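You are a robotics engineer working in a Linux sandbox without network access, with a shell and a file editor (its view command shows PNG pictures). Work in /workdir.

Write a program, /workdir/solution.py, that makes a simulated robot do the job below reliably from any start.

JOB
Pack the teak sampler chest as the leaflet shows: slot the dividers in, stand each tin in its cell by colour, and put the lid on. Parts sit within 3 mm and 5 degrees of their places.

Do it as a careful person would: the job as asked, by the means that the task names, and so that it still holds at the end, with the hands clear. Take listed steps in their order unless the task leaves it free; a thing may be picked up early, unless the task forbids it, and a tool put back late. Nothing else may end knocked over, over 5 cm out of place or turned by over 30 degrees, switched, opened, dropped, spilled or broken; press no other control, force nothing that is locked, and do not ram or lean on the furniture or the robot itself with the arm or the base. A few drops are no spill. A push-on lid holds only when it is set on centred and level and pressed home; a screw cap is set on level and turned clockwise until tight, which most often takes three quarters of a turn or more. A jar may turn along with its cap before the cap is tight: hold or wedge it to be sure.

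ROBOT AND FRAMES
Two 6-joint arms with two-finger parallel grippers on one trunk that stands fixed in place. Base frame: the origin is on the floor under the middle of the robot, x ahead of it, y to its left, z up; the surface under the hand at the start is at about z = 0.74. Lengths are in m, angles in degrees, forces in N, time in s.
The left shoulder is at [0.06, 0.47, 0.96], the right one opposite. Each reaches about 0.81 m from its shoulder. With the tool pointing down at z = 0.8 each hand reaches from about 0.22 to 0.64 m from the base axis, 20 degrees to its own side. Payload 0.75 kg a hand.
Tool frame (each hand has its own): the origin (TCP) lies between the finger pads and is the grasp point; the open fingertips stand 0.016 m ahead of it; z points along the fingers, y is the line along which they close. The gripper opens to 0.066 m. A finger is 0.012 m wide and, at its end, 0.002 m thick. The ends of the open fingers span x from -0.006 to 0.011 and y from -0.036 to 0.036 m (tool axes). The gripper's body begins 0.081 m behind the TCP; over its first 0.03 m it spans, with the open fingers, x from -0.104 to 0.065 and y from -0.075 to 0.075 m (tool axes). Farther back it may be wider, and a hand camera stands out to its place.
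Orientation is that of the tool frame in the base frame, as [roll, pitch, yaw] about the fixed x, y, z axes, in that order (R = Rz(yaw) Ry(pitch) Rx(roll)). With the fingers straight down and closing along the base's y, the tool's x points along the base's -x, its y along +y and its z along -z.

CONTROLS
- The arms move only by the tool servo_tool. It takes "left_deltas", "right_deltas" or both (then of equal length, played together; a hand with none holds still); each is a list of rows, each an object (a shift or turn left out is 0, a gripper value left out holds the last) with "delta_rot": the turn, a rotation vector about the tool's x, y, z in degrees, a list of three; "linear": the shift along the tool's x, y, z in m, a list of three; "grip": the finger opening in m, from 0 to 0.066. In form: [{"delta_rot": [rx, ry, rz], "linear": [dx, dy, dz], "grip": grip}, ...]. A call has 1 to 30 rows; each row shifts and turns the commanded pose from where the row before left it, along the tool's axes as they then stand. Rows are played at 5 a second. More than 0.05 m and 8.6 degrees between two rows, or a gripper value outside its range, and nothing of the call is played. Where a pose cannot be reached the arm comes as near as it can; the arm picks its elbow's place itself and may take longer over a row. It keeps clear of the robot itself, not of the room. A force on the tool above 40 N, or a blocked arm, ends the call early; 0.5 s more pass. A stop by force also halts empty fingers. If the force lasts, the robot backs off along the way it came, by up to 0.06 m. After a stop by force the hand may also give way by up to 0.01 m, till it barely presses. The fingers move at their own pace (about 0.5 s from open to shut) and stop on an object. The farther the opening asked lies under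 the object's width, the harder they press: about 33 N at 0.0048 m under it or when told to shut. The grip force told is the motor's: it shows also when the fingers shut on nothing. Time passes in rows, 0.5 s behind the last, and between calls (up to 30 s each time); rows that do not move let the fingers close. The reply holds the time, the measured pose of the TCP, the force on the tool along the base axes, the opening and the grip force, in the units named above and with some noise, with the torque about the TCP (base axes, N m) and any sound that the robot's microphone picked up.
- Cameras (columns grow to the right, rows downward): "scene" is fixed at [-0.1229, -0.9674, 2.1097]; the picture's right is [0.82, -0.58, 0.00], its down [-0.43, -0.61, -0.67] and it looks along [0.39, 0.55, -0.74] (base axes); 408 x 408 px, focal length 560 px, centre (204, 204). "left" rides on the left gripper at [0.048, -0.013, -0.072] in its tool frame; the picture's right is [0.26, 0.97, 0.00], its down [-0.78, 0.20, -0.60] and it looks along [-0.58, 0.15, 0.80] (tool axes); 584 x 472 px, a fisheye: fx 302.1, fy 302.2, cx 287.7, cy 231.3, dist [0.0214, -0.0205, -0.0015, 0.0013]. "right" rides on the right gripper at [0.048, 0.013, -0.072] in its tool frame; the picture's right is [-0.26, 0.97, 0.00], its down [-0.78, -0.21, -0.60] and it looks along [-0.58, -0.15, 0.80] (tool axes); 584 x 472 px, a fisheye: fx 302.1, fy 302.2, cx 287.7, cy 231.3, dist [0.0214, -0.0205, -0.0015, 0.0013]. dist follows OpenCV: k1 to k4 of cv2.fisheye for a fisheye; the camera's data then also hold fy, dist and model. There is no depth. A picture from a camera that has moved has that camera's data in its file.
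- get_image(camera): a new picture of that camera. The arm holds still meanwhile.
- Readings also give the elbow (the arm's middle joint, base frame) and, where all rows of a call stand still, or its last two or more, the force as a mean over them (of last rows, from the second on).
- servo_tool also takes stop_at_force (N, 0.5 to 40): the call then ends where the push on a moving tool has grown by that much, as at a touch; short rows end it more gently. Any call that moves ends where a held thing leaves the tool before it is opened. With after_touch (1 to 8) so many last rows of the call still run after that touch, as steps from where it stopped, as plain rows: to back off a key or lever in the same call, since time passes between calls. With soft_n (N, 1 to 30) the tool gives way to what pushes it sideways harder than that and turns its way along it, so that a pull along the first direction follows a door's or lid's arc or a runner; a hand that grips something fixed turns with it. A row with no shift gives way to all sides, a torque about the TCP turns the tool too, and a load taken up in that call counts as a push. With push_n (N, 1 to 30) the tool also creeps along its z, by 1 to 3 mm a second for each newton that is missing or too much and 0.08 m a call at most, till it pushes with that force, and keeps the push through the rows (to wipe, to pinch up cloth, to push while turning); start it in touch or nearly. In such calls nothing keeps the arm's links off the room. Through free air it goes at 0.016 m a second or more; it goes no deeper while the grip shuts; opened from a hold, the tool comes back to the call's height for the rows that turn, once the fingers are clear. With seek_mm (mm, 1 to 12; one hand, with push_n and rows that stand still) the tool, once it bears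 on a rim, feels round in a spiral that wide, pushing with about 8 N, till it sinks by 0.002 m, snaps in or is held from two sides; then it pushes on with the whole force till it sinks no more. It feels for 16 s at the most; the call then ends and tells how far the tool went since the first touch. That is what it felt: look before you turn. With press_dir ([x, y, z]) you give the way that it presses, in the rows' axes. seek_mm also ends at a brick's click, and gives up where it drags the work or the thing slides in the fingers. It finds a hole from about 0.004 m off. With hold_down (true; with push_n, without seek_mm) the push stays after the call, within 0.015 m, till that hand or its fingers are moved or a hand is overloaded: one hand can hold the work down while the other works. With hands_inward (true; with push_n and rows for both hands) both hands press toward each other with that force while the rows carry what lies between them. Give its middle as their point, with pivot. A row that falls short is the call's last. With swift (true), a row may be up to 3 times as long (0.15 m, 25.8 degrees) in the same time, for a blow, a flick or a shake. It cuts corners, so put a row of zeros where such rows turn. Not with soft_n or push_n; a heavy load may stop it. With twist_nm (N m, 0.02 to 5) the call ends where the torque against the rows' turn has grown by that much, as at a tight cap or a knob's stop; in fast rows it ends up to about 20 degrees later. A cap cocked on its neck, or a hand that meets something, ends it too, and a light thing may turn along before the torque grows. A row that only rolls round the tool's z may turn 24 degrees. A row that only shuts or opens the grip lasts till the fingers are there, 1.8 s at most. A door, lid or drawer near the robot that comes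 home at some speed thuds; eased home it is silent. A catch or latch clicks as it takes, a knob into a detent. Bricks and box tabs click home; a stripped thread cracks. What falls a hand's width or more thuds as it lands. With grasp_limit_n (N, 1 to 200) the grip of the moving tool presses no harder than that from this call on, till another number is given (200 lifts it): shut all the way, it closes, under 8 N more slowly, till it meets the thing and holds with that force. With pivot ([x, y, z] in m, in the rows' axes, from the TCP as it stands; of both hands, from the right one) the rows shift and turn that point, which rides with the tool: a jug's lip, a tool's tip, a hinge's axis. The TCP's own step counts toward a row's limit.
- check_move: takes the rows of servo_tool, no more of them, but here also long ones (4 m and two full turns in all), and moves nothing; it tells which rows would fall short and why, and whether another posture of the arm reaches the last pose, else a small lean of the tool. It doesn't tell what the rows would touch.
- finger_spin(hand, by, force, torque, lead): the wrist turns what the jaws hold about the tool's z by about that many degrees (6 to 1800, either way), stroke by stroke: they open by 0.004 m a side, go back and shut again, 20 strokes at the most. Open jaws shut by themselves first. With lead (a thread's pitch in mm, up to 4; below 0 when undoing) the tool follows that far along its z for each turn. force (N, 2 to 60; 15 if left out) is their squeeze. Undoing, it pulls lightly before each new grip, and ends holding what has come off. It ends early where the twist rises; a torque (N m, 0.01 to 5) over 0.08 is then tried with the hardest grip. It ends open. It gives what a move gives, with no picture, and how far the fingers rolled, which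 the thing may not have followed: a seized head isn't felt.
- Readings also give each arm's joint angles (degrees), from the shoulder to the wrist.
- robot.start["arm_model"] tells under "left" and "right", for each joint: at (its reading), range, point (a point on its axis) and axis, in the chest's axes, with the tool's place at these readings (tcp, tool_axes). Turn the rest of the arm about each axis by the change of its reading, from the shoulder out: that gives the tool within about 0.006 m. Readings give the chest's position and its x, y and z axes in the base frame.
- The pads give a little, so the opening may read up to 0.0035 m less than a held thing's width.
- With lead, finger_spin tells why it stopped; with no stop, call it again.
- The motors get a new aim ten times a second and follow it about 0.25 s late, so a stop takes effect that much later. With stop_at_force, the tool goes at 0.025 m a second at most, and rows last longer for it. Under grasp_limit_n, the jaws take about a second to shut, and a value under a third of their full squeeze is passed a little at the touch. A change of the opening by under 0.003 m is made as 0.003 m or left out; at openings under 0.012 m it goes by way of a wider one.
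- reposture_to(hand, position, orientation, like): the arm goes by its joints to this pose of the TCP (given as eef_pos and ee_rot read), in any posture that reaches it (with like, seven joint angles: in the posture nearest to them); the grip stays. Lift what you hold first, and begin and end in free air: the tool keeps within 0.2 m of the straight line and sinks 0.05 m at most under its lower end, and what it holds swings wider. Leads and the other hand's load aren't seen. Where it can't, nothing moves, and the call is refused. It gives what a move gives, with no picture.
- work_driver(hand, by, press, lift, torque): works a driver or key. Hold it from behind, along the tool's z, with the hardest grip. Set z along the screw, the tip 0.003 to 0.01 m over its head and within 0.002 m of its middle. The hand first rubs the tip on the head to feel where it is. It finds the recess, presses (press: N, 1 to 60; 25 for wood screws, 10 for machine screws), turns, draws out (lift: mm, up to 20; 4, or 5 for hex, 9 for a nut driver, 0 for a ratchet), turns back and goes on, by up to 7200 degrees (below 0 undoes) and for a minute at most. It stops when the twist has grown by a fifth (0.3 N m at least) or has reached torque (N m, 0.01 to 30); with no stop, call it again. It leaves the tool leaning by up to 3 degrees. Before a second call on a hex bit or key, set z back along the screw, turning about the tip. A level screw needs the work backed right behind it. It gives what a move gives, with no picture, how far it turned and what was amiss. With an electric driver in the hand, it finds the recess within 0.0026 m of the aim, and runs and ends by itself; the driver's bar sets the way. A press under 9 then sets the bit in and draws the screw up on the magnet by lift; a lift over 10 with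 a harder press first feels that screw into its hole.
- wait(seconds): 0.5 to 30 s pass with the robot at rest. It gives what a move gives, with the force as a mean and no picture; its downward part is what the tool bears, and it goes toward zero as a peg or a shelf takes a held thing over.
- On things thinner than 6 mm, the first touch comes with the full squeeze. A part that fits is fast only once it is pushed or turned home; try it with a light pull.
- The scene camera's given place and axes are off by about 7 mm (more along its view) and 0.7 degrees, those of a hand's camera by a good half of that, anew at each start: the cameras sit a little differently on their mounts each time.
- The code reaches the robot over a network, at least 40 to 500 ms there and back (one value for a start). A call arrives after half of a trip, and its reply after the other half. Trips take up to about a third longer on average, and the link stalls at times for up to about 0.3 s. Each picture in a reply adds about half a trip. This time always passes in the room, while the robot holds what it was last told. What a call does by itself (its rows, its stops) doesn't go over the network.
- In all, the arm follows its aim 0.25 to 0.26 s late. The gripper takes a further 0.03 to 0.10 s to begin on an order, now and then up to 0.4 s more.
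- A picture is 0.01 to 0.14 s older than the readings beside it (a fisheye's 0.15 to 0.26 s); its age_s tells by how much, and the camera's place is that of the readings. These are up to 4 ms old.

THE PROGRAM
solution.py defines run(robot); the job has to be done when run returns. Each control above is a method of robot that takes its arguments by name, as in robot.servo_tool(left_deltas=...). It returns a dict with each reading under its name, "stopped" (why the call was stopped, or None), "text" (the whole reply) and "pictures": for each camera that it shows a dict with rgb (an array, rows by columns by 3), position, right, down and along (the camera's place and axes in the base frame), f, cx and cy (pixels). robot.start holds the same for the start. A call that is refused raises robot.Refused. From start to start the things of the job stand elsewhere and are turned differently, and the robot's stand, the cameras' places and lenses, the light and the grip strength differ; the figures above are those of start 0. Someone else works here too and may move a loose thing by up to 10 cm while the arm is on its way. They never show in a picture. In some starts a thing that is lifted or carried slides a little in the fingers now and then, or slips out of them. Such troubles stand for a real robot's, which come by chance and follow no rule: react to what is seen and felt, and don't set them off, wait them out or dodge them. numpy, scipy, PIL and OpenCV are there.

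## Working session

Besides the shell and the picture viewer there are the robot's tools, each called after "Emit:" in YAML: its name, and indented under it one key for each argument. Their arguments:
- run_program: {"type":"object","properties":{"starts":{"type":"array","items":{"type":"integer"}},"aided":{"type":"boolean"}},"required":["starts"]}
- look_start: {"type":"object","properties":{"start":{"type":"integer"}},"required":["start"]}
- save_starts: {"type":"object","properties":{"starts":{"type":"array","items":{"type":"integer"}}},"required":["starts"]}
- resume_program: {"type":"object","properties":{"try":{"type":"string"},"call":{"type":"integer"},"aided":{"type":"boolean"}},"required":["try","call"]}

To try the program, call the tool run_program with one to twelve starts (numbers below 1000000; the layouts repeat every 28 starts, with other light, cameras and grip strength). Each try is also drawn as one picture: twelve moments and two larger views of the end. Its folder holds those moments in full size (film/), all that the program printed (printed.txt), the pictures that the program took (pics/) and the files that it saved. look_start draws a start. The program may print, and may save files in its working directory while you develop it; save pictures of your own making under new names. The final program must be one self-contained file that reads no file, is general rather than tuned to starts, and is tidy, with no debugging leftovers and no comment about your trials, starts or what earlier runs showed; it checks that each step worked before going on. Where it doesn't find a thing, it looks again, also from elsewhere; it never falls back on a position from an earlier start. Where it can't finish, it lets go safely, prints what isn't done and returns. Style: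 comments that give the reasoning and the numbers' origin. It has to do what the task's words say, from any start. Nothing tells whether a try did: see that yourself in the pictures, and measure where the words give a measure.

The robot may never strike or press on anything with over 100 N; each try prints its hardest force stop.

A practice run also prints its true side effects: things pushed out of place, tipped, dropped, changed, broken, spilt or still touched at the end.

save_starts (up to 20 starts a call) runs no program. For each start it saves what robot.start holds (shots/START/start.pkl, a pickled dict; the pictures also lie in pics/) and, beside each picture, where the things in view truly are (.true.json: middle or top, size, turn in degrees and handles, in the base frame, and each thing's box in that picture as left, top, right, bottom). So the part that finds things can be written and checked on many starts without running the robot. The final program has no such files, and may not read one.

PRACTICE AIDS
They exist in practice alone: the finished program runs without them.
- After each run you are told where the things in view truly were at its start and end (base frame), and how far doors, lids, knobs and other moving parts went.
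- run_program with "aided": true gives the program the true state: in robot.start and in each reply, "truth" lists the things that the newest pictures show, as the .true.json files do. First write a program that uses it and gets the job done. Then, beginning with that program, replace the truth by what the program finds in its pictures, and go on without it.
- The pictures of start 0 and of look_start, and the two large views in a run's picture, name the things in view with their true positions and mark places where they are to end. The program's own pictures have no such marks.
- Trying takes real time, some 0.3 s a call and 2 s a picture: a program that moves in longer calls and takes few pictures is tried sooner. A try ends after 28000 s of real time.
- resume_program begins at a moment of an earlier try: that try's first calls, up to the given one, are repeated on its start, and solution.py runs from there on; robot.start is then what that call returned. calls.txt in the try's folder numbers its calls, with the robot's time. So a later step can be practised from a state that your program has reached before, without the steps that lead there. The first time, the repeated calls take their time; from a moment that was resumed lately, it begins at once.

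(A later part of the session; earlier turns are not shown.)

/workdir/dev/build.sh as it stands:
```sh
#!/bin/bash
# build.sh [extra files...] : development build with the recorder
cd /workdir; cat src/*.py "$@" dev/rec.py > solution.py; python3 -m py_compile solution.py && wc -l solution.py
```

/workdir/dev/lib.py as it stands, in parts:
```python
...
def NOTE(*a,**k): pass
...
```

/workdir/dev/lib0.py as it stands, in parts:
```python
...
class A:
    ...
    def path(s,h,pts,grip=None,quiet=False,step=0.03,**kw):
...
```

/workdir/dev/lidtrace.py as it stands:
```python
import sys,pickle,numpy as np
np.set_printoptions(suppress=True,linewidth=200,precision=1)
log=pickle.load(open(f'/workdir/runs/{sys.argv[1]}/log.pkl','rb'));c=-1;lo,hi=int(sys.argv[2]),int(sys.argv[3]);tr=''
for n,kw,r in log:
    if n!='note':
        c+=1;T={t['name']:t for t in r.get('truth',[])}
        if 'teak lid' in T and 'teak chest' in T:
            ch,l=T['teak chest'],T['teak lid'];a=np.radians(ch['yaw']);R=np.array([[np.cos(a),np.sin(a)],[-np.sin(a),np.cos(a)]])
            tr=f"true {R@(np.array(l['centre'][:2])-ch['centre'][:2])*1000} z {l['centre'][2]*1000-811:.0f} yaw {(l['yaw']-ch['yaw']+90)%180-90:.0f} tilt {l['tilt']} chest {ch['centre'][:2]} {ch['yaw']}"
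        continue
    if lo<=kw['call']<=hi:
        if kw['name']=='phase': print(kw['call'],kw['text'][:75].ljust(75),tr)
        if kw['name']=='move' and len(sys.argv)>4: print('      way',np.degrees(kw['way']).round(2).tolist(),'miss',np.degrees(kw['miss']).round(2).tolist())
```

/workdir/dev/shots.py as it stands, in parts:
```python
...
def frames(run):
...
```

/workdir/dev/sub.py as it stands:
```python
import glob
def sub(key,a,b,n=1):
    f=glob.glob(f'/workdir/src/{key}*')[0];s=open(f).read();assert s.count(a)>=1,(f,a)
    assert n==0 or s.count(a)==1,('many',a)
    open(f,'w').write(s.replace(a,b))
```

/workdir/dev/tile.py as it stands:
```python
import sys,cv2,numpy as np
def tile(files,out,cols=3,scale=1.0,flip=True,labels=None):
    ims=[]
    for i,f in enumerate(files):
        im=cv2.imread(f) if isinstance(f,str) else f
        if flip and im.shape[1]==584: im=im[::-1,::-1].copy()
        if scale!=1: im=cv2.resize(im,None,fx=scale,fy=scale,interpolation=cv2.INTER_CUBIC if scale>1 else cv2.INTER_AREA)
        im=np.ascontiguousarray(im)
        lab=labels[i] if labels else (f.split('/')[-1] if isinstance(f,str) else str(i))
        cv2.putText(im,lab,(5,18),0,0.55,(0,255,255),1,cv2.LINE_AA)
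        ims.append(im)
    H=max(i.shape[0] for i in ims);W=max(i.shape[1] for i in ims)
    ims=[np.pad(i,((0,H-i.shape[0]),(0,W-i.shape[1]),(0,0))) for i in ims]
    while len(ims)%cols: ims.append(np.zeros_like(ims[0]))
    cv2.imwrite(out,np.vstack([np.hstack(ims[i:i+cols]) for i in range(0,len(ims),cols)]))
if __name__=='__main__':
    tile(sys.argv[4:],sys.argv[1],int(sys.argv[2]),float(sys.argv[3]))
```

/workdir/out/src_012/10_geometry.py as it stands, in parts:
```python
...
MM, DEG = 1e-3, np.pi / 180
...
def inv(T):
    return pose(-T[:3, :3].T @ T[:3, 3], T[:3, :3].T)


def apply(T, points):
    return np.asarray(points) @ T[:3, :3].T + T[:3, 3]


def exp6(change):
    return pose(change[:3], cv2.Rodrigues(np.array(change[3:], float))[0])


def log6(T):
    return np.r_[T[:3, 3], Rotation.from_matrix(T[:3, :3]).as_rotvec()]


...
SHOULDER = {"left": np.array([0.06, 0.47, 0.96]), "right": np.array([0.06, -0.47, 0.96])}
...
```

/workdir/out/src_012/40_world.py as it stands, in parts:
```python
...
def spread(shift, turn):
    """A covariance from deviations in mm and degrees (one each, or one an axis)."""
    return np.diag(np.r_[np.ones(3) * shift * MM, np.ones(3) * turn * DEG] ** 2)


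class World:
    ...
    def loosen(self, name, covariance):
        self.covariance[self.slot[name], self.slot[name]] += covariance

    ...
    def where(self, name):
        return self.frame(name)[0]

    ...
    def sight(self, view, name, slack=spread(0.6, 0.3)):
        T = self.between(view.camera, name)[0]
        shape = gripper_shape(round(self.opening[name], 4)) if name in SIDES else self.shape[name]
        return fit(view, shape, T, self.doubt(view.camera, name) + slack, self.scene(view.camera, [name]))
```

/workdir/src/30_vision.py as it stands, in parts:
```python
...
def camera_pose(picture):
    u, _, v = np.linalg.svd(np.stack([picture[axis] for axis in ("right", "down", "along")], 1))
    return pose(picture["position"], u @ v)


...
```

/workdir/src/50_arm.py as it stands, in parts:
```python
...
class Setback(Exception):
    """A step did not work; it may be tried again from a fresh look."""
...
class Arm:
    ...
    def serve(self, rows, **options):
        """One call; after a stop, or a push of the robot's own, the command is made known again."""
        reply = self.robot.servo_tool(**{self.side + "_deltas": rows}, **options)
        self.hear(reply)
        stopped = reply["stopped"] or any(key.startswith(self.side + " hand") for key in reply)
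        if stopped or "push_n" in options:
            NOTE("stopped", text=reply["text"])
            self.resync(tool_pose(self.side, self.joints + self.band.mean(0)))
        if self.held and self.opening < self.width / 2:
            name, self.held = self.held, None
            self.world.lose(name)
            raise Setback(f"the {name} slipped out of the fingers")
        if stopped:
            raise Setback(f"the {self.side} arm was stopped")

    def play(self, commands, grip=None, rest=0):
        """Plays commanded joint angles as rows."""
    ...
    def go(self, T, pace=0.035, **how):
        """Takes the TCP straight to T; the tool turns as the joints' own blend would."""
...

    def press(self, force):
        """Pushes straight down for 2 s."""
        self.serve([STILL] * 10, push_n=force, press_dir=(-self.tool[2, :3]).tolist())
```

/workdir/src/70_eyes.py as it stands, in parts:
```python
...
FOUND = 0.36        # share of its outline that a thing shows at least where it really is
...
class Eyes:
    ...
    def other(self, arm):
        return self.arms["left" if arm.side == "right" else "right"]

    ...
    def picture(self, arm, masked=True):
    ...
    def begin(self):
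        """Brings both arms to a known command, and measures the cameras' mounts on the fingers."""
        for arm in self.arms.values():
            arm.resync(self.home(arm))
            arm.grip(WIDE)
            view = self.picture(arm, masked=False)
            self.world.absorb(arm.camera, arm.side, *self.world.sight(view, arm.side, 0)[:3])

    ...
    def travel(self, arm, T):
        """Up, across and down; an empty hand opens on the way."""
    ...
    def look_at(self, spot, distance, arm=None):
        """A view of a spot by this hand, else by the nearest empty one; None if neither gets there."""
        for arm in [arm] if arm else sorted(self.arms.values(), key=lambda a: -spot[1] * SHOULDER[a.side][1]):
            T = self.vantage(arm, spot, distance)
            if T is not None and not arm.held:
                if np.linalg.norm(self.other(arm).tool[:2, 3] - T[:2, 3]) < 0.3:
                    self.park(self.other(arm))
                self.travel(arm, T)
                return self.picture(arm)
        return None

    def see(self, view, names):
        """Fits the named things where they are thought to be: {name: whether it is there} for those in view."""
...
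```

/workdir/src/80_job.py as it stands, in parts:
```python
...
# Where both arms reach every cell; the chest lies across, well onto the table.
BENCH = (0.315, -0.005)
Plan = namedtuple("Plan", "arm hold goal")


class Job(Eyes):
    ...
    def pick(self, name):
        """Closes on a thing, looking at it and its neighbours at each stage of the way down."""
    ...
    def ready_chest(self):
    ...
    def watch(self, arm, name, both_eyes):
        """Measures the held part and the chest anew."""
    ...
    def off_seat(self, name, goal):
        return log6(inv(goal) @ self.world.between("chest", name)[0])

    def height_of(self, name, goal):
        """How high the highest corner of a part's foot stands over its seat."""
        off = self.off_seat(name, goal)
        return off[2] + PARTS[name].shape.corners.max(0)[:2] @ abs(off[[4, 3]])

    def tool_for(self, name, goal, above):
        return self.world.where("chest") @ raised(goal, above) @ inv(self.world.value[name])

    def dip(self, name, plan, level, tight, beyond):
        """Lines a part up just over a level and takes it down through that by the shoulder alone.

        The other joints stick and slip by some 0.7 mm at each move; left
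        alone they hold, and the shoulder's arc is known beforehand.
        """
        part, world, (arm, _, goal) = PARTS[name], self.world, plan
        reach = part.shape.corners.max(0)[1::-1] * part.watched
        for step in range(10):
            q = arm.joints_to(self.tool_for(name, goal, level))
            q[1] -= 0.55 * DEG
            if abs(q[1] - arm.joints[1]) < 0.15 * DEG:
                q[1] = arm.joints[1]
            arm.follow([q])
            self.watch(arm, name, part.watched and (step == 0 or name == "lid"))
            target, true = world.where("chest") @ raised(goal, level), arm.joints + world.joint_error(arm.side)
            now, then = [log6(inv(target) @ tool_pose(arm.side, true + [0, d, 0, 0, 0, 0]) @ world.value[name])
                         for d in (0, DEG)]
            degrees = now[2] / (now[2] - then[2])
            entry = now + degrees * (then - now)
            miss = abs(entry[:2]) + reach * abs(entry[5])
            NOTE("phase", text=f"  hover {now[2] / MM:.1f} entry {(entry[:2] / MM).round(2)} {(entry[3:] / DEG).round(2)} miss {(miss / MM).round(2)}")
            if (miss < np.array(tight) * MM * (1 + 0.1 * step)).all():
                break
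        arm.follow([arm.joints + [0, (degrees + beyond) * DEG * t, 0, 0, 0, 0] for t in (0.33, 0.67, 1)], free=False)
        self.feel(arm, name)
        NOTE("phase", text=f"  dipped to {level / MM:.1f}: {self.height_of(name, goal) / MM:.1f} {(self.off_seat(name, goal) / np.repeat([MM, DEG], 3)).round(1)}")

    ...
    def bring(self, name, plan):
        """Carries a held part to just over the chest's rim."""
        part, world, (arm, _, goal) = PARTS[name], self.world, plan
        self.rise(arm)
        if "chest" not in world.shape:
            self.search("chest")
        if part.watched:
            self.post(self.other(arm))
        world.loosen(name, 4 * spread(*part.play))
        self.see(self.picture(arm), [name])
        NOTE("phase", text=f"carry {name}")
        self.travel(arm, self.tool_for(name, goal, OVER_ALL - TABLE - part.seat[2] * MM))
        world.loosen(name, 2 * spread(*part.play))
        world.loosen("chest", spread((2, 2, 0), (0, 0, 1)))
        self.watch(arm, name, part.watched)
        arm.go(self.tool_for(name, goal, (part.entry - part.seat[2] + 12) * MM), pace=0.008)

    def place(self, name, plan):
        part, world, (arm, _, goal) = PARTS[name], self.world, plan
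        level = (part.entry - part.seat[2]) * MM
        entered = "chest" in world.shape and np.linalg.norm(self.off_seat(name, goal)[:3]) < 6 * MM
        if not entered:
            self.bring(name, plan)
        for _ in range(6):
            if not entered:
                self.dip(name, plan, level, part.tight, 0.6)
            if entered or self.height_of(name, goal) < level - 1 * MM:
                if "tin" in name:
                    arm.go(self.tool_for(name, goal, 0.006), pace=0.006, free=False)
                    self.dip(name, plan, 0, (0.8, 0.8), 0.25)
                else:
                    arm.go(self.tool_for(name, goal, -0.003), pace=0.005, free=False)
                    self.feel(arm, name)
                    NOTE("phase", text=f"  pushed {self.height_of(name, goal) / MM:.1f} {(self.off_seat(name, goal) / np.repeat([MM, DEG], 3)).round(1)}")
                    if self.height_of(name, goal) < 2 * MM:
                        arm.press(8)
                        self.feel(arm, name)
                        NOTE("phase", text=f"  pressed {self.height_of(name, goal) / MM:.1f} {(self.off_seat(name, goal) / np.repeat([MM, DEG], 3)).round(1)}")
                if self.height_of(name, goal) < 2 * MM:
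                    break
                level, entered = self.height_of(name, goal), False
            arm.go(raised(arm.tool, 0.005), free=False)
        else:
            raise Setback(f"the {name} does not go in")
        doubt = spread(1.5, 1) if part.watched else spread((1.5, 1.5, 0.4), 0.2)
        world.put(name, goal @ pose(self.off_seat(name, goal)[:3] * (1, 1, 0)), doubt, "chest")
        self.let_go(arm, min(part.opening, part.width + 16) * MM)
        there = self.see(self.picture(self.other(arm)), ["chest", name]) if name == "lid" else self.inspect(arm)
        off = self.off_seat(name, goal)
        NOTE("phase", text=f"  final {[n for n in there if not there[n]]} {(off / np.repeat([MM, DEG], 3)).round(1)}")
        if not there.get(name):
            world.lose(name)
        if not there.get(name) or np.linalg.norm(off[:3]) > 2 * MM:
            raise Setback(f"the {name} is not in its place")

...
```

```bash
cd /workdir/dev && python3 - <<'E'
from sub import sub
sub('50','''    def press(self, force):''','''    def relax(self):
        """A joint creeps while its command lies at the band's edge, and stays put in the middle."""
        self.play([self.joints + self.band.mean(0)], rest=1)

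    def press(self, force):''')
sub('50','''            NOTE("stopped", text=reply["text"])
''','''            NOTE("stopped", text=reply["text"]) if stopped else 0
''')
sub('80','''                    self.travel(arm, T)
                return
''','''                    self.travel(arm, T)
                    arm.relax()
                return
''')
sub('80','''        """Carries a held part to just over the chest's rim."""''','''        """Carries a held part over its seat."""''')
sub('80','''        self.watch(arm, name, part.watched)
        arm.go(self.tool_for(name, goal, (part.entry - part.seat[2] + 12) * MM), pace=0.008)
''','''        self.watch(arm, name, part.watched)

    def watch_lid(self, arm):
        """Once the lid hides the rim, the chest's outline tells no more than that it is still there."""
        self.world.loosen("lid", spread(0.3, 0.5))
        self.see(self.picture(arm), ["lid"])
        view = self.picture(self.other(arm))
        chest = self.world.sight(view, "chest", spread(1, 0.5))
        if not (self.see(view, ["lid"]).get("lid") and chest and chest.share > FOUND - 0.1):
            raise Setback("the lid or the chest is not where it should be")

    def set_on(self, name, plan):
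        """Hooks one corner of the lid over the lip and draws it against that, which squares it up.

        There is 0.7 mm of play round the lip. Tilted by 3 and 2 degrees, the corner hangs
        6 mm lower than its neighbours; shifted by up to 9 mm, the lid clears the tins.
        """
        arm, _, goal = plan
        x, y = -np.sign(apply(inv(self.world.where("chest") @ goal), SHOULDER[arm.side])[:2])

        def aim(outward, above, tilt):
            askew = exp6(np.r_[np.array([x * outward, y * outward, above]) * MM, np.array([-3 * y, 2 * x, 0]) * tilt * DEG])
            return self.tool_for(name, goal @ ERR @ askew, 0)

        for above, tolerance in ((48, 4 * MM), (18, 1.5 * MM)):
            for _ in range(4):
                off = log6(inv(arm.tool) @ aim(3, above, 1))
                NOTE("phase", text=f"  hover {above} {(off / np.repeat([MM, DEG], 3)).round(1)}")
                if max(*abs(off[:2]), abs(off[2]) / 3, 0.1 * abs(off[5])) < tolerance:
                    break
                arm.go(aim(3, above, 1), pace=0.008)
                self.watch(arm, name, True) if above == 48 else self.watch_lid(arm)
        for stage in ((3, 8.5, 1), (-6, 8, 1), (-5, 0, 0), (0, -3, 0)):
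            arm.go(aim(*stage), pace=0.003, free=False)
            NOTE("phase", text=f"  stage {stage} {(self.off_seat(name, goal) / np.repeat([MM, DEG], 3)).round(1)}") if not self.picture(self.other(arm)) is None else 0
        self.watch_lid(arm)
        NOTE("phase", text=f"  down {self.height_of(name, goal) / MM:.1f} {(self.off_seat(name, goal) / np.repeat([MM, DEG], 3)).round(1)}")
        if self.height_of(name, goal) > 5 * MM:
            raise Setback("the lid has caught on the lip")
        arm.press(10)
        self.watch_lid(arm)
        NOTE("phase", text=f"  pressed {self.height_of(name, goal) / MM:.1f} {(self.off_seat(name, goal) / np.repeat([MM, DEG], 3)).round(1)}")
''')
sub('80','BENCH = (0.315, -0.005)\n','BENCH = (0.315, -0.005)\nERR = np.eye(4)\n')
sub('80','''            self.bring(name, plan)
        for _ in range(6):
''','''            self.bring(name, plan)
            if name != "lid":
                arm.go(self.tool_for(name, goal, level + 0.012), pace=0.008)
        for _ in range(6):
            if name == "lid":
                self.set_on(name, plan)
                break
''')
sub('80','''                    if self.height_of(name, goal) < 2 * MM:
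                        arm.press(8)''','''                    if 1.2 * MM < self.height_of(name, goal) < 6 * MM:
                        arm.press(8)''')
sub('80','''self.watch(arm, name, part.watched and (step == 0 or name == "lid"))''','''self.watch(arm, name, part.watched and step == 0)''')
sub('80','''there = self.see(self.picture(self.other(arm)), ["chest", name]) if name''','''there = self.see(self.picture(self.other(arm)), [name]) if name''')
sub('80','''np.linalg.norm(off[:3]) > 2 * MM:''','''np.linalg.norm(off[:3]) > (4 if name == "lid" else 2) * MM:''')
E
cat > x_lid.py <<'E'


def run(robot):
    global ERR
    job = Job(robot)
    job.begin()
    job.ready_chest()
    plan = job.pick("lid")
    for e in ((0, 0, 0, 0), (1.5, 1.5, 0, 1), (-1.5, -1.5, 0, -1), (1.5, -1.5, 1.5, -1), (-1.5, 1.5, -1.5, 1), (0, 0, 0, 2), (0, 0, 0, -2)):
        ERR = exp6(np.array([e[0] * MM, e[1] * MM, e[2] * MM, 0, 0, e[3] * DEG]))
        NOTE("phase", text=f"ERR {e}")
        try:
            if not plan.arm.held:
                plan = job.pick("lid")
            job.bring("lid", plan)
            job.set_on("lid", plan)
        except Setback as s:
            NOTE("phase", text=f"SETBACK {s}")
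E
cd ..; dev/build.sh dev/x_lid.py
```

```text
1437 solution.py
```

Emit:
run_program:
  starts: [0,7]
  aided: true

```text
start 0: the program ran to its end; ended at 217 s after 219 calls; force stops 0; side effects: chest lid is still touched; picture: runs/014_start0/film.png
truly, at the start (base frame, m): teak chest middle [0.548, -0.022, 0.764], turned 7.0 degrees; long divider middle [0.587, 0.192, 0.76], turned 1.0 degrees; short divider middle [0.586, 0.232, 0.76], turned 1.0 degrees; short divider middle [0.588, 0.152, 0.76], turned 1.0 degrees; ginger tin middle [0.592, -0.311, 0.773], turned -50.0 degrees; smoked tin middle [0.52, -0.397, 0.773], turned -84.0 degrees; rosella tin middle [0.584, -0.233, 0.773], turned -67.0 degrees; oolong tin middle [0.512, -0.319, 0.773], turned -101.0 degrees; jasmine tin middle [0.6, -0.388, 0.773], turned -33.0 degrees; pandan tin middle [0.504, -0.242, 0.773], turned -118.0 degrees; teak lid middle [0.584, 0.333, 0.775], turned 1.0 degrees; tin tray middle [0.552, -0.315, 0.746], turned -84.0 degrees; woodwork tray middle [0.586, 0.267, 0.747], turned -89.0 degrees
truly, at the end (base frame, m): teak chest middle [0.304, 0.006, 0.764], turned 91.0 degrees; long divider middle [0.587, 0.192, 0.76], turned 1.0 degrees; short divider middle [0.586, 0.232, 0.76], turned 1.0 degrees; short divider middle [0.588, 0.152, 0.76], turned 1.0 degrees; ginger tin middle [0.592, -0.311, 0.773], turned -50.0 degrees; smoked tin middle [0.52, -0.397, 0.773], turned -84.0 degrees; rosella tin middle [0.584, -0.233, 0.773], turned -67.0 degrees; oolong tin middle [0.512, -0.319, 0.773], turned -101.0 degrees; jasmine tin middle [0.6, -0.388, 0.773], turned -33.0 degrees; pandan tin middle [0.504, -0.242, 0.773], turned -118.0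 degrees; teak lid middle [0.305, 0.005, 0.811], turned -89.0 degrees; tin tray middle [0.552, -0.315, 0.746], turned -84.0 degrees; chest leaflet middle [0.81, -0.01, 0.873], turned -90.0 degrees; woodwork tray middle [0.586, 0.267, 0.747], turned -89.0 degrees

start 7: the program ran to its end; ended at 290 s after 224 calls; force stops 0; side effects: chest lid is still touched; picture: runs/014_start7/film.png
truly, at the start (base frame, m): teak chest middle [0.501, -0.018, 0.764], turned -178.0 degrees; long divider middle [0.54, 0.156, 0.76], turned -3.0 degrees; short divider middle [0.541, 0.196, 0.76], turned -3.0 degrees; short divider middle [0.538, 0.116, 0.76], turned -3.0 degrees; ginger tin middle [0.569, -0.334, 0.773], turned -56.0 degrees; smoked tin middle [0.488, -0.411, 0.773], turned -90.0 degrees; rosella tin middle [0.569, -0.256, 0.773], turned -73.0 degrees; oolong tin middle [0.489, -0.333, 0.773], turned -107.0 degrees; jasmine tin middle [0.568, -0.412, 0.773], turned -39.0 degrees; pandan tin middle [0.489, -0.255, 0.773], turned -124.0 degrees; teak lid middle [0.546, 0.297, 0.775], turned -3.0 degrees; woodwork tray middle [0.543, 0.231, 0.747], turned -93.0 degrees; tin tray middle [0.529, -0.333, 0.746], turned -90.0 degrees
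truly, at the end (base frame, m): teak chest middle [0.311, 0.003, 0.764], turned -90.0 degrees; long divider middle [0.54, 0.156, 0.76], turned -3.0 degrees; short divider middle [0.541, 0.196, 0.76], turned -3.0 degrees; short divider middle [0.538, 0.116, 0.76], turned -3.0 degrees; ginger tin middle [0.569, -0.334, 0.773], turned -56.0 degrees; smoked tin middle [0.488, -0.411, 0.773], turned -90.0 degrees; rosella tin middle [0.569, -0.256, 0.773], turned -73.0 degrees; oolong tin middle [0.489, -0.333, 0.773], turned -107.0 degrees; jasmine tin middle [0.568, -0.412, 0.773], turned -39.0 degrees; pandan tin middle [0.489, -0.255, 0.773], turned -124.0 degrees; teak lid middle [0.312, 0.002, 0.811], turned -90.0 degrees; tin tray middle [0.529, -0.333, 0.746], turned -90.0 degrees; woodwork tray middle [0.543, 0.231, 0.747], turned -93.0 degrees; chest leaflet middle [0.811, -0.081, 0.873], turned -91.0 degrees
```

```bash
cd /workdir; for s in 0 7; do python3 dev/lidtrace.py 014_start$s 28 999 | sed 's/  */ /g' | grep -v 'hover 48\|carry'; done
```

```text
29 search lid true [ 333.3 -273.9] z -36 yaw -90 tilt 0 chest [0.316, -0.005] 91.0
33 spotted lid [0.589 0.328 0.744] 1.39 true [ 333.3 -273.9] z -36 yaw -90 tilt 0 chest [0.316, -0.005] 91.0
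33 pick lid left true [ 333.3 -273.9] z -36 yaw -90 tilt 0 chest [0.316, -0.005] 91.0
43 gripped 21.3 miss 0.7 0.3 true [ 333.3 -273.9] z -36 yaw -90 tilt 0 chest [0.316, -0.005] 91.0
43 ERR (0, 0, 0, 0) true [ 333.3 -273.9] z -36 yaw -90 tilt 0 chest [0.316, -0.005] 91.0
52 hover 18 [-2.2 1.6 26.9 0.3 -0.2 -0.2] true [-3.1 -4.9] z 45 yaw 0 tilt 3 chest [0.316, -0.005] 91.0
55 hover 18 [ 0.4 -0.1 -2.5 -0.1 -0.1 0.1] true [-4.1 -4.9] z 15 yaw 0 tilt 4 chest [0.316, -0.005] 91.0
57 stage (3, 8.5, 1) [-2.7 -3. 8.2 3. -2. -0.1] true [-4.1 -4.9] z 8 yaw 0 tilt 4 chest [0.316, -0.005] 91.0
59 stage (-6, 8, 1) [ 6. 4.3 2.7 3. -2.2 -0. ] true [ 1. -0.] z 1 yaw 0 tilt 1 chest [0.314, -0.001] 91.0
61 stage (-5, 0, 0) [ 4. 2.6 1.2 -0.1 0.2 -0.1] true [1. 1.] z 0 yaw 0 tilt 0 chest [0.314, -0.001] 91.0
63 stage (0, -3, 0) [ 0.8 0.8 0.9 0.2 -0. 0.3] true [0. 0.] z 0 yaw 0 tilt 0 chest [0.315, -0.003] 91.0
65 down 1.2 [ 2.5 1.6 0.3 0. -0.6 -0.3] true [0. 0.] z 0 yaw 0 tilt 0 chest [0.315, -0.003] 91.0
69 pressed 1.4 [ 2.7 1.7 0.4 0. -0.6 -0.3] true [0. 0.] z 0 yaw 0 tilt 0 chest [0.315, -0.003] 91.0
69 ERR (1.5, 1.5, 0, 1) true [0. 0.] z 0 yaw 0 tilt 0 chest [0.315, -0.003] 91.0
77 hover 18 [-2.4 1.6 29.1 0.1 -0.3 0.2] true [-3.1 -3.9] z 47 yaw 2 tilt 4 chest [0.315, -0.001] 91.0
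80 hover 18 [-1.6 -0.4 -2.4 0. -0.5 0.5] true [-2.1 -4. ] z 16 yaw 2 tilt 4 chest [0.315, -0.001] 91.0
83 hover 18 [ 1.2 -0.5 0.3 0.1 0.2 -0. ] true [-5.1 -4.9] z 18 yaw 1 tilt 3 chest [0.315, -0.001] 91.0
85 stage (3, 8.5, 1) [-2.3 -1.8 8.2 3. -1.8 0.9] true [-4.1 -3.9] z 8 yaw 1 tilt 4 chest [0.315, -0.001] 91.0
87 stage (-6, 8, 1) [ 6.5 6.5 3.5 3. -1.9 1.1] true [-0. -1.] z 3 yaw 0 tilt 2 chest [0.31, 0.003] 91.0
89 stage (-5, 0, 0) [ 4. 5.4 0.9 -0.1 0.5 0.9] true [0. 0.] z 0 yaw 0 tilt 0 chest [0.31, 0.003] 91.0
91 stage (0, -3, 0) [ 1.8 3.3 0.5 0.1 -0.1 0.9] true [-0. -1.] z 0 yaw 0 tilt 0 chest [0.311, 0.001] 91.0
93 down 1.0 [ 2.7 3.8 0.2 -0. -0.5 -0.1] true [-0. -1.] z 0 yaw 0 tilt 0 chest [0.311, 0.001] 91.0
97 pressed 1.0 [ 2.6 3.8 0.2 0. -0.5 -0.1] true [-0. -1.] z 0 yaw 0 tilt 0 chest [0.311, 0.001] 91.0
97 ERR (-1.5, -1.5, 0, -1) true [-0. -1.] z 0 yaw 0 tilt 0 chest [0.311, 0.001] 91.0
102 hover 18 [-3.6 3.6 24.3 2.5 1.5 0.6] true [-4.1 -4.9] z 42 yaw 0 tilt 0 chest [0.31, 0.003] 91.0
105 hover 18 [-0.4 -0.4 -0.6 0.1 0. 0.3] true [-6.1 -6.9] z 17 yaw 0 tilt 3 chest [0.31, 0.003] 91.0
107 stage (3, 8.5, 1) [-4.1 -4.9 8. 2.9 -2. -0.8] true [-6.1 -6.9] z 8 yaw 0 tilt 4 chest [0.31, 0.003] 91.0
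109 stage (-6, 8, 1) [ 4.2 3.4 3.1 3.3 -2.1 -0.7] true [0. 0.] z 2 yaw 0 tilt 2 chest [0.309, 0.004] 91.0
111 stage (-5, 0, 0) [ 1.8 2.2 0.4 0.1 0.3 -0.8] true [0. 1.] z 0 yaw 0 tilt 0 chest [0.309, 0.004] 91.0
113 stage (0, -3, 0) [-0.8 -0.2 0.5 0.2 -0.2 -1.2] true [-0. -1.] z 0 yaw 0 tilt 0 chest [0.31, 0.002] 91.0
115 down 1.2 [-0.3 0. 0.3 0.1 -0.5 -0.5] true [-0. -1.] z 0 yaw 0 tilt 0 chest [0.31, 0.002] 91.0
119 pressed 1.1 [-0.4 -0.1 0.3 0. -0.5 -0.4] true [-0. -1.] z 0 yaw 0 tilt 0 chest [0.31, 0.002] 91.0
119 ERR (1.5, -1.5, 1.5, -1) true [-0. -1.] z 0 yaw 0 tilt 0 chest [0.31, 0.002] 91.0
127 hover 18 [-0.7 1.5 30. -0.1 0.2 -0.1] true [-3.1 -6.9] z 49 yaw -1 tilt 3 chest [0.31, 0.003] 91.0
130 hover 18 [ 0.2 -0.6 0.1 0.2 0. -0.1] true [-3.1 -6.9] z 19 yaw -1 tilt 3 chest [0.31, 0.003] 91.0
132 stage (3, 8.5, 1) [-1.2 -4.1 9.1 3.1 -2.2 -1. ] true [-3.1 -5.9] z 9 yaw -1 tilt 4 chest [0.31, 0.003] 91.0
134 stage (-6, 8, 1) [ 8.1 4. 5.8 3.2 -2.1 -0.9] true [ 2. -1.] z 5 yaw 0 tilt 3 chest [0.307, 0.007] 91.0
136 stage (-5, 0, 0) [ 5.7 4.1 1.5 0.2 -0.1 -1.1] true [1. 1.] z 1 yaw 0 tilt 1 chest [0.307, 0.007] 91.0
138 stage (0, -3, 0) [ 1.3 1. 0.5 0.3 0. -1.2] true [-0. -1.] z 0 yaw 0 tilt 0 chest [0.308, 0.005] 91.0
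140 down 1.2 [ 2.3 1.3 0.3 0. -0.5 -0.3] true [-0. -1.] z 0 yaw 0 tilt 0 chest [0.308, 0.005] 91.0
144 pressed 1.4 [ 1.4 0.8 0.4 0.1 -0.6 -0.3] true [-1. -1.] z 0 yaw 0 tilt 0 chest [0.309, 0.005] 91.0
144 ERR (-1.5, 1.5, -1.5, 1) true [-1. -1.] z 0 yaw 0 tilt 0 chest [0.309, 0.005] 91.0
152 hover 18 [-0.7 1.2 30.2 -0.1 0.1 0. ] true [-5.1 -3.9] z 46 yaw 1 tilt 3 chest [0.309, 0.005] 91.0
155 hover 18 [-1.5 0.1 -1.9 -0.2 -0.6 0.1] true [-4.1 -2.9] z 14 yaw 1 tilt 4 chest [0.309, 0.005] 91.0
157 stage (3, 8.5, 1) [-5.4 -0.8 8.1 3.1 -1.8 1. ] true [-6.1 -2.9] z 8 yaw 1 tilt 4 chest [0.309, 0.005] 91.0
159 stage (-6, 8, 1) [ 4.8 5.4 4.1 2.8 -2.1 1. ] true [ 1. -0.] z 3 yaw 0 tilt 1 chest [0.306, 0.007] 91.0
161 stage (-5, 0, 0) [ 1.8 4. 0.9 -0.3 0.7 1.2] true [1. 1.] z 0 yaw 0 tilt 0 chest [0.306, 0.007] 91.0
163 stage (0, -3, 0) [-1.3 1.5 0.3 -0.2 0.1 1.3] true [-1. -1.] z 0 yaw 0 tilt 0 chest [0.306, 0.006] 91.0
165 down 1.5 [-0.3 1.8 0.6 0. -0.5 -0.2] true [-1. 0.] z 0 yaw 0 tilt 0 chest [0.307, 0.006] 91.0
169 pressed 1.6 [-0.6 1.6 0.7 0. -0.6 -0.2] true [0. 0.] z 0 yaw 0 tilt 0 chest [0.307, 0.005] 91.0
169 ERR (0, 0, 0, 2) true [0. 0.] z 0 yaw 0 tilt 0 chest [0.307, 0.005] 91.0
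177 hover 18 [-0.4 1.2 31.1 0.1 0.1 -0.1] true [-3.1 -4.9] z 49 yaw 2 tilt 3 chest [0.307, 0.005] 91.0
180 hover 18 [-1.1 -0.2 -1. 0.2 0.1 -0.1] true [-3.1 -4.9] z 16 yaw 3 tilt 3 chest [0.307, 0.005] 91.0
182 stage (3, 8.5, 1) [-4.7 -4.9 9.7 2.9 -1.4 2.1] true [-6.1 -6.9] z 9 yaw 3 tilt 3 chest [0.307, 0.005] 91.0
184 stage (-6, 8, 1) [ 6.2 3.2 7. 2.8 -1.9 2.1] true [ 3. -0.1] z 6 yaw 0 tilt 2 chest [0.306, 0.006] 92.0
186 stage (-5, 0, 0) [ 3.4 2. 3.9 -0.2 0.7 2.4] true [3. 0.9] z 3 yaw 0 tilt 2 chest [0.306, 0.006] 92.0
188 stage (0, -3, 0) [ 0.1 1.6 0.8 0. -0.1 2. ] true [0. 0.] z 0 yaw 0 tilt 0 chest [0.306, 0.006] 92.0
190 down 1.4 [ 0.3 1.6 0.6 0. -0.5 -0.1] true [0. 0.] z 0 yaw 0 tilt 0 chest [0.306, 0.006] 92.0
194 pressed 1.7 [-0. 1.1 0.7 -0. -0.6 -0.1] true [-1. 0.] z 0 yaw 0 tilt 0 chest [0.306, 0.006] 92.0
194 ERR (0, 0, 0, -2) true [-1. 0.] z 0 yaw 0 tilt 0 chest [0.306, 0.006] 92.0
202 hover 18 [ 0.6 1. 30.8 0.2 0.2 0.4] true [-5.2 -4.8] z 48 yaw -2 tilt 3 chest [0.306, 0.006] 92.0
205 hover 18 [-0.2 -1.2 -1. 0.1 -0. 0.3] true [-5.2 -5.8] z 16 yaw -2 tilt 3 chest [0.306, 0.006] 92.0
207 stage (3, 8.5, 1) [-3.2 -2.7 7.6 3. -2.3 -2. ] true [-5.1 -3.8] z 7 yaw -2 tilt 4 chest [0.306, 0.006] 92.0
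209 stage (-6, 8, 1) [ 6.1 4.4 7.2 2.9 -2. -1.7] true [ 2. -0.] z 6 yaw 0 tilt 2 chest [0.303, 0.007] 91.0
211 stage (-5, 0, 0) [ 3.3 3.4 3.5 -0.3 0.4 -1.7] true [2. 1.] z 3 yaw 0 tilt 1 chest [0.303, 0.007] 91.0
213 stage (0, -3, 0) [-0.5 1.5 0.4 0.1 -0. -1.7] true [0. 0.] z 0 yaw 0 tilt 0 chest [0.304, 0.006] 91.0
215 down 1.6 [ 0.1 1.4 0.7 0. -0.6 -1.4] true [-0. -1.] z 0 yaw 0 tilt 0 chest [0.304, 0.006] 91.0
219 pressed 1.5 [-0.3 1.3 0.7 0. -0.5 -1.4] true [-1. -1.] z 0 yaw 0 tilt 0 chest [0.304, 0.006] 91.0
29 search lid true [-311.8 218.3] z -36 yaw 89 tilt 0 chest [0.317, -0.007] -92.0
35 spotted yellow tin [ 0.566 -0.329 0.743] 1.86 true [-311.8 218.3] z -36 yaw 89 tilt 0 chest [0.317, -0.007] -92.0
35 spotted black tin [ 0.487 -0.407 0.744] 1.76 true [-311.8 218.3] z -36 yaw 89 tilt 0 chest [0.317, -0.007] -92.0
35 spotted red tin [ 0.565 -0.251 0.744] 1.93 true [-311.8 218.3] z -36 yaw 89 tilt 0 chest [0.317, -0.007] -92.0
35 spotted blue tin [ 0.486 -0.329 0.744] 1.80 true [-311.8 218.3] z -36 yaw 89 tilt 0 chest [0.317, -0.007] -92.0
35 spotted white tin [ 0.567 -0.407 0.744] 1.33 true [-311.8 218.3] z -36 yaw 89 tilt 0 chest [0.317, -0.007] -92.0
35 spotted green tin [ 0.486 -0.251 0.744] 1.97 true [-311.8 218.3] z -36 yaw 89 tilt 0 chest [0.317, -0.007] -92.0
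37 spotted lid [0.537 0.303 0.743] 1.48 true [-311.8 218.3] z -36 yaw 89 tilt 0 chest [0.317, -0.007] -92.0
37 pick lid left true [-311.8 218.3] z -36 yaw 89 tilt 0 chest [0.317, -0.007] -92.0
51 gripped 21.3 miss 0.3 0.2 true [-310.8 218.3] z -36 yaw 89 tilt 0 chest [0.317, -0.007] -92.0
51 ERR (0, 0, 0, 0) true [-310.8 218.3] z -36 yaw 89 tilt 0 chest [0.317, -0.007] -92.0
60 hover 18 [-2. 0.6 26.5 -0.1 -0.5 -0.2] true [3.8 6.1] z 44 yaw 0 tilt 4 chest [0.317, -0.007] -92.0
63 hover 18 [ 0.5 -0.3 -1.4 -0. -0. -0. ] true [4.8 5.2] z 16 yaw 0 tilt 4 chest [0.317, -0.007] -92.0
65 stage (3, 8.5, 1) [ 4.2 3.1 8.5 -3. 2. 0. ] true [5.8 6.2] z 8 yaw 0 tilt 4 chest [0.317, -0.007] -92.0
67 stage (-6, 8, 1) [-5.3 -5. 3.5 -3. 2.2 0. ] true [-1. -0.] z 2 yaw 0 tilt 2 chest [0.315, -0.005] -92.0
69 stage (-5, 0, 0) [-2.5 -4.1 1.1 -0.1 -0.6 0.2] true [ 0. -1.] z 0 yaw 0 tilt 0 chest [0.315, -0.004] -92.0
71 stage (0, -3, 0) [-0.3 -2. 0.1 -0.2 -0.1 0.2] true [1. 0.] z 0 yaw 0 tilt 0 chest [0.316, -0.005] -92.0
73 down 0.7 [-1.6 -1.7 0.3 -0.1 0.2 -0.3] true [1. 0.] z 0 yaw 0 tilt 0 chest [0.316, -0.005] -92.0
77 pressed 1.0 [-1.3 -1.1 0.5 -0.1 0.3 -0.3] true [0. 0.] z 0 yaw 0 tilt 0 chest [0.317, -0.006] -92.0
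77 ERR (1.5, 1.5, 0, 1) true [0. 0.] z 0 yaw 0 tilt 0 chest [0.317, -0.006] -92.0
85 hover 18 [-2.9 0.8 28.8 0.2 -0.2 0.1] true [5.7 8.2] z 47 yaw 1 tilt 3 chest [0.316, -0.003] -92.0
88 hover 18 [-0.8 -1.5 -1. 0.1 0. -0.1] true [5.7 8.2] z 17 yaw 1 tilt 4 chest [0.316, -0.003] -92.0
90 stage (3, 8.5, 1) [ 4.8 4.9 8.9 -2.9 1.9 0.9] true [6.8 7.2] z 9 yaw 1 tilt 4 chest [0.316, -0.003] -92.0
92 stage (-6, 8, 1) [-5.3 -3.1 4.7 -3.2 2.4 0.9] true [-0. 1.] z 4 yaw 0 tilt 3 chest [0.314, -0.001] -91.0
94 stage (-5, 0, 0) [-2.8 -4.2 0.7 -0.2 -0.2 1.2] true [-1. -0.] z 0 yaw 0 tilt 0 chest [0.313, -0.001] -91.0
96 stage (0, -3, 0) [ 0.7 -1.2 -0. -0.3 -0. 1. ] true [1. 0.] z 0 yaw 0 tilt 0 chest [0.316, -0.003] -91.0
98 down 0.4 [-1. -1. -0.1 0. 0.3 0.2] true [1. 0.] z 0 yaw 0 tilt 0 chest [0.316, -0.003] -91.0
102 pressed 0.5 [-0.7 -0.5 0. -0. 0.3 0.2] true [-0. 1.] z 0 yaw 0 tilt 0 chest [0.316, -0.004] -91.0
102 ERR (-1.5, -1.5, 0, -1) true [-0. 1.] z 0 yaw 0 tilt 0 chest [0.316, -0.004] -91.0
110 hover 18 [-2.3 0.6 29.1 0.1 0.2 0. ] true [2.9 5.1] z 47 yaw -1 tilt 3 chest [0.316, -0.002] -91.0
113 hover 18 [-1.4 -0.7 -1.4 -0.1 -0.1 0.1] true [2.9 5.1] z 17 yaw -1 tilt 4 chest [0.316, -0.002] -91.0
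115 stage (3, 8.5, 1) [ 1.7 1.7 8.3 -3. 2. -0.9] true [3.9 4.1] z 8 yaw -1 tilt 4 chest [0.316, -0.002] -91.0
117 stage (-6, 8, 1) [-8.2 -5.6 4.3 -3. 2.2 -0.9] true [-1. -0.] z 3 yaw 0 tilt 2 chest [0.313, 0.003] -91.0
119 stage (-5, 0, 0) [-5.6 -5.5 0.9 -0.1 -0. -1.1] true [-1. -0.] z 0 yaw 0 tilt 0 chest [0.312, 0.003] -91.0
121 stage (0, -3, 0) [-2.5 -3. 0.5 0. 0.2 -0.7] true [0. 0.] z 0 yaw 0 tilt 0 chest [0.314, 0.001] -91.0
123 down 0.4 [-4.2 -3.1 -0.3 0.1 0.4 -0.3] true [1. 0.] z 0 yaw 0 tilt 0 chest [0.314, 0.001] -91.0
127 pressed 0.6 [-3.5 -2.7 -0.2 0. 0.5 -0.3] true [-0. 1.] z 0 yaw 0 tilt 0 chest [0.314, 0.0] -91.0
127 ERR (1.5, -1.5, 1.5, -1) true [-0. 1.] z 0 yaw 0 tilt 0 chest [0.314, 0.0] -91.0
132 hover 18 [-2.5 2.8 28.9 2.7 1.9 0.6] true [6. 2.1] z 48 yaw 0 tilt 0 chest [0.314, 0.002] -91.0
135 hover 18 [-0.5 -0.6 -2.1 0.2 -0.3 0.4] true [6.9 4.1] z 18 yaw 0 tilt 4 chest [0.314, 0.002] -91.0
137 stage (3, 8.5, 1) [ 4.5 2.4 8.7 -3. 2.1 -0.7] true [6.9 5.1] z 9 yaw 0 tilt 4 chest [0.314, 0.002] -91.0
139 stage (-6, 8, 1) [-4.6 -6.2 6.1 -2.9 2.1 -0.6] true [0. 0.] z 5 yaw 0 tilt 2 chest [0.31, 0.004] -91.0
141 stage (-5, 0, 0) [-2.4 -5.6 1.1 -0. 0. -0.8] true [ 0. -1.] z 0 yaw 0 tilt 0 chest [0.31, 0.004] -91.0
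143 stage (0, -3, 0) [-0. -3.1 0.4 -0.1 0.4 -0.9] true [1. 1.] z 0 yaw 0 tilt 0 chest [0.311, 0.002] -91.0
145 down 0.1 [-0.3 -3.1 -0.3 0. 0.3 -0.6] true [1. 1.] z 0 yaw 0 tilt 0 chest [0.311, 0.002] -91.0
149 pressed 0.3 [ 0.8 -2.5 -0.1 -0. 0.3 -0.5] true [1. 0.] z 0 yaw 0 tilt 0 chest [0.312, 0.001] -91.0
149 ERR (-1.5, 1.5, -1.5, 1) true [1. 0.] z 0 yaw 0 tilt 0 chest [0.312, 0.001] -91.0
157 hover 18 [-1.5 1.8 29.3 0.1 -0.2 -0.1] true [2.9 8.1] z 46 yaw 1 tilt 4 chest [0.311, 0.002] -91.0
160 hover 18 [-0. -1.3 0.7 -0.1 -0. 0.1] true [3.8 9.1] z 17 yaw 1 tilt 4 chest [0.311, 0.002] -91.0
162 stage (3, 8.5, 1) [ 1.9 5.5 7.6 -3. 1.8 1.1] true [3.8 9.1] z 7 yaw 1 tilt 3 chest [0.311, 0.002] -91.0
164 stage (-6, 8, 1) [-7.4 -2.8 5.5 -3. 2. 1.1] true [-0.1 3. ] z 5 yaw 1 tilt 3 chest [0.308, 0.007] -91.0
166 stage (-5, 0, 0) [-4.8 -0.3 5.7 0.4 -0.6 1.1] true [-0.1 3. ] z 5 yaw 1 tilt 3 chest [0.308, 0.007] -91.0
168 stage (0, -3, 0) [-1.2 -1.8 0. 0. -0. 0.5] true [1. 1.] z 0 yaw 0 tilt 0 chest [0.31, 0.004] -90.0
170 down 0.2 [-1.6 -1.7 -0.2 0. 0.2 0.4] true [1. 1.] z 0 yaw 0 tilt 0 chest [0.31, 0.004] -90.0
174 pressed 0.7 [-0.9 -0.9 0.1 0.1 0.3 0.3] true [1. 1.] z 0 yaw 0 tilt 0 chest [0.311, 0.003] -90.0
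174 ERR (0, 0, 0, 2) true [1. 1.] z 0 yaw 0 tilt 0 chest [0.311, 0.003] -90.0
182 hover 18 [-1.1 1. 30.6 0.1 0.1 0.1] true [5. 6.] z 48 yaw 2 tilt 3 chest [0.311, 0.004] -90.0
185 hover 18 [-0.4 -0.9 -0.9 0.3 0.2 -0.1] true [5. 6.] z 17 yaw 2 tilt 3 chest [0.311, 0.004] -90.0
187 stage (3, 8.5, 1) [ 2.1 3.1 6.7 -3. 2.2 1.9] true [5. 5.] z 7 yaw 2 tilt 4 chest [0.311, 0.004] -90.0
189 stage (-6, 8, 1) [-5.4 -3.5 6.4 -2.9 1.9 1.8] true [0. 0.] z 6 yaw 0 tilt 2 chest [0.309, 0.007] -89.0
191 stage (-5, 0, 0) [-3.3 -3.4 0.8 -0. -0.2 2.3] true [-0. -1.] z 0 yaw 0 tilt 0 chest [0.309, 0.007] -89.0
193 stage (0, -3, 0) [ 0.1 -0.4 -0. -0. 0.1 2.2] true [0. 0.] z 0 yaw 0 tilt 0 chest [0.311, 0.004] -89.0
195 down 0.2 [-0.3 0. -0.2 0.1 0.2 0.7] true [0. 0.] z 0 yaw 0 tilt 0 chest [0.311, 0.004] -89.0
199 pressed 0.6 [1.2 0.8 0. 0.2 0.2 0.8] true [ 1. -0.] z 0 yaw 0 tilt 0 chest [0.312, 0.003] -89.0
199 ERR (0, 0, 0, -2) true [ 1. -0.] z 0 yaw 0 tilt 0 chest [0.312, 0.003] -89.0
207 hover 18 [-0.9 -0. 29.7 0.1 0. -0.1] true [5.1 6.9] z 48 yaw -2 tilt 4 chest [0.312, 0.003] -89.0
210 hover 18 [-0.1 -0.1 0.2 -0.1 0.2 -0.1] true [5.1 4.9] z 18 yaw -2 tilt 4 chest [0.312, 0.003] -89.0
212 stage (3, 8.5, 1) [ 2.2 3.1 7.3 -3.2 2.4 -2.1] true [4.1 4.9] z 7 yaw -2 tilt 4 chest [0.312, 0.003] -89.0
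214 stage (-6, 8, 1) [-5.7 -4.7 6.8 -3. 2.1 -2. ] true [0. 0.] z 6 yaw 0 tilt 2 chest [0.309, 0.006] -90.0
216 stage (-5, 0, 0) [-4.2 -5. 1.2 -0.1 -0. -1.8] true [-1. 0.] z 0 yaw 0 tilt 0 chest [0.308, 0.006] -90.0
218 stage (0, -3, 0) [-0.2 -1.9 0.2 -0.1 0.2 -1.8] true [1. 1.] z 0 yaw 0 tilt 0 chest [0.31, 0.004] -90.0
220 down 0.3 [-0.7 -1.6 -0.1 0. 0.2 -1.4] true [1. 1.] z 0 yaw 0 tilt 0 chest [0.31, 0.004] -90.0
224 pressed 0.4 [ 0.2 -1. 0.1 0. 0.2 -1.5] true [1. 1.] z 0 yaw 0 tilt 0 chest [0.311, 0.003] -90.0
```

```bash
cd /workdir && cat dev/leaf.py; python3 - <<'E'
import sys;sys.path.insert(0,'/workdir/dev')
from shots import *
# pictures in which the leaflet is nearest and central
best=[]
for run in ('012_start9','013_start9','012_start2','012_start5','013_start0','014_start7'):
    for c,f in frames(run).items():
        t=f['truth'].get('chest leaflet')
        if t and 'box' in t and 'state' in f:
            C=camera_pose(f['raw']);p=apply(inv(C),t['centre']);best.append((round(np.linalg.norm(p),3),round(np.degrees(np.arccos(p[2]/np.linalg.norm(p)))),run,c,t['centre'],t['size'],t['yaw'],t['tilt']))
for b in sorted(b for b in best if b[1]<28)[:8]: print(b)
E
ls runs/00[2-7]* -d; ls pics | head
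```

```text
import pickle,numpy as np,cv2,json,sys,os
sys.path.insert(0,'dev')
from tile import tile
def load(s): return pickle.load(open(f'/workdir/shots/{s}/start.pkl','rb'))
ims=[];SS=sorted(int(s) for s in os.listdir('shots'))
for s in SS:
    p=load(s)['pictures']['scene']
    c=[x for x in json.load(open(f'shots/{s}/pics/000_scene.true.json'))['things'] if x['name']=='teak chest']
    y=c[0]['centre'][1]+0.02 if c else 0
    T,Y=np.meshgrid(np.arange(0.31,-0.02,-0.002),np.arange(y+0.26,y-0.26,-0.002),indexing='ij')
    P=np.stack([0.705+T*0.42,Y,0.74+T*0.9],-1)-p['position']
    z=P@p['along'];u=p['cx']+p['f']*(P@p['right'])/z;v=p['cy']+p['f']*(P@p['down'])/z
    ims.append(cv2.remap(p['rgb'],u.astype('f4'),v.astype('f4'),cv2.INTER_CUBIC)[...,::-1].copy())
tile(ims,'out/t.png',6,1,labels=[str(s) for s in SS])
runs/002_start1
runs/004_start1
runs/005_start1
runs/007_start0
runs/007_start13
runs/007_start2
runs/007_start20
runs/007_start6
runs/007_start9
```

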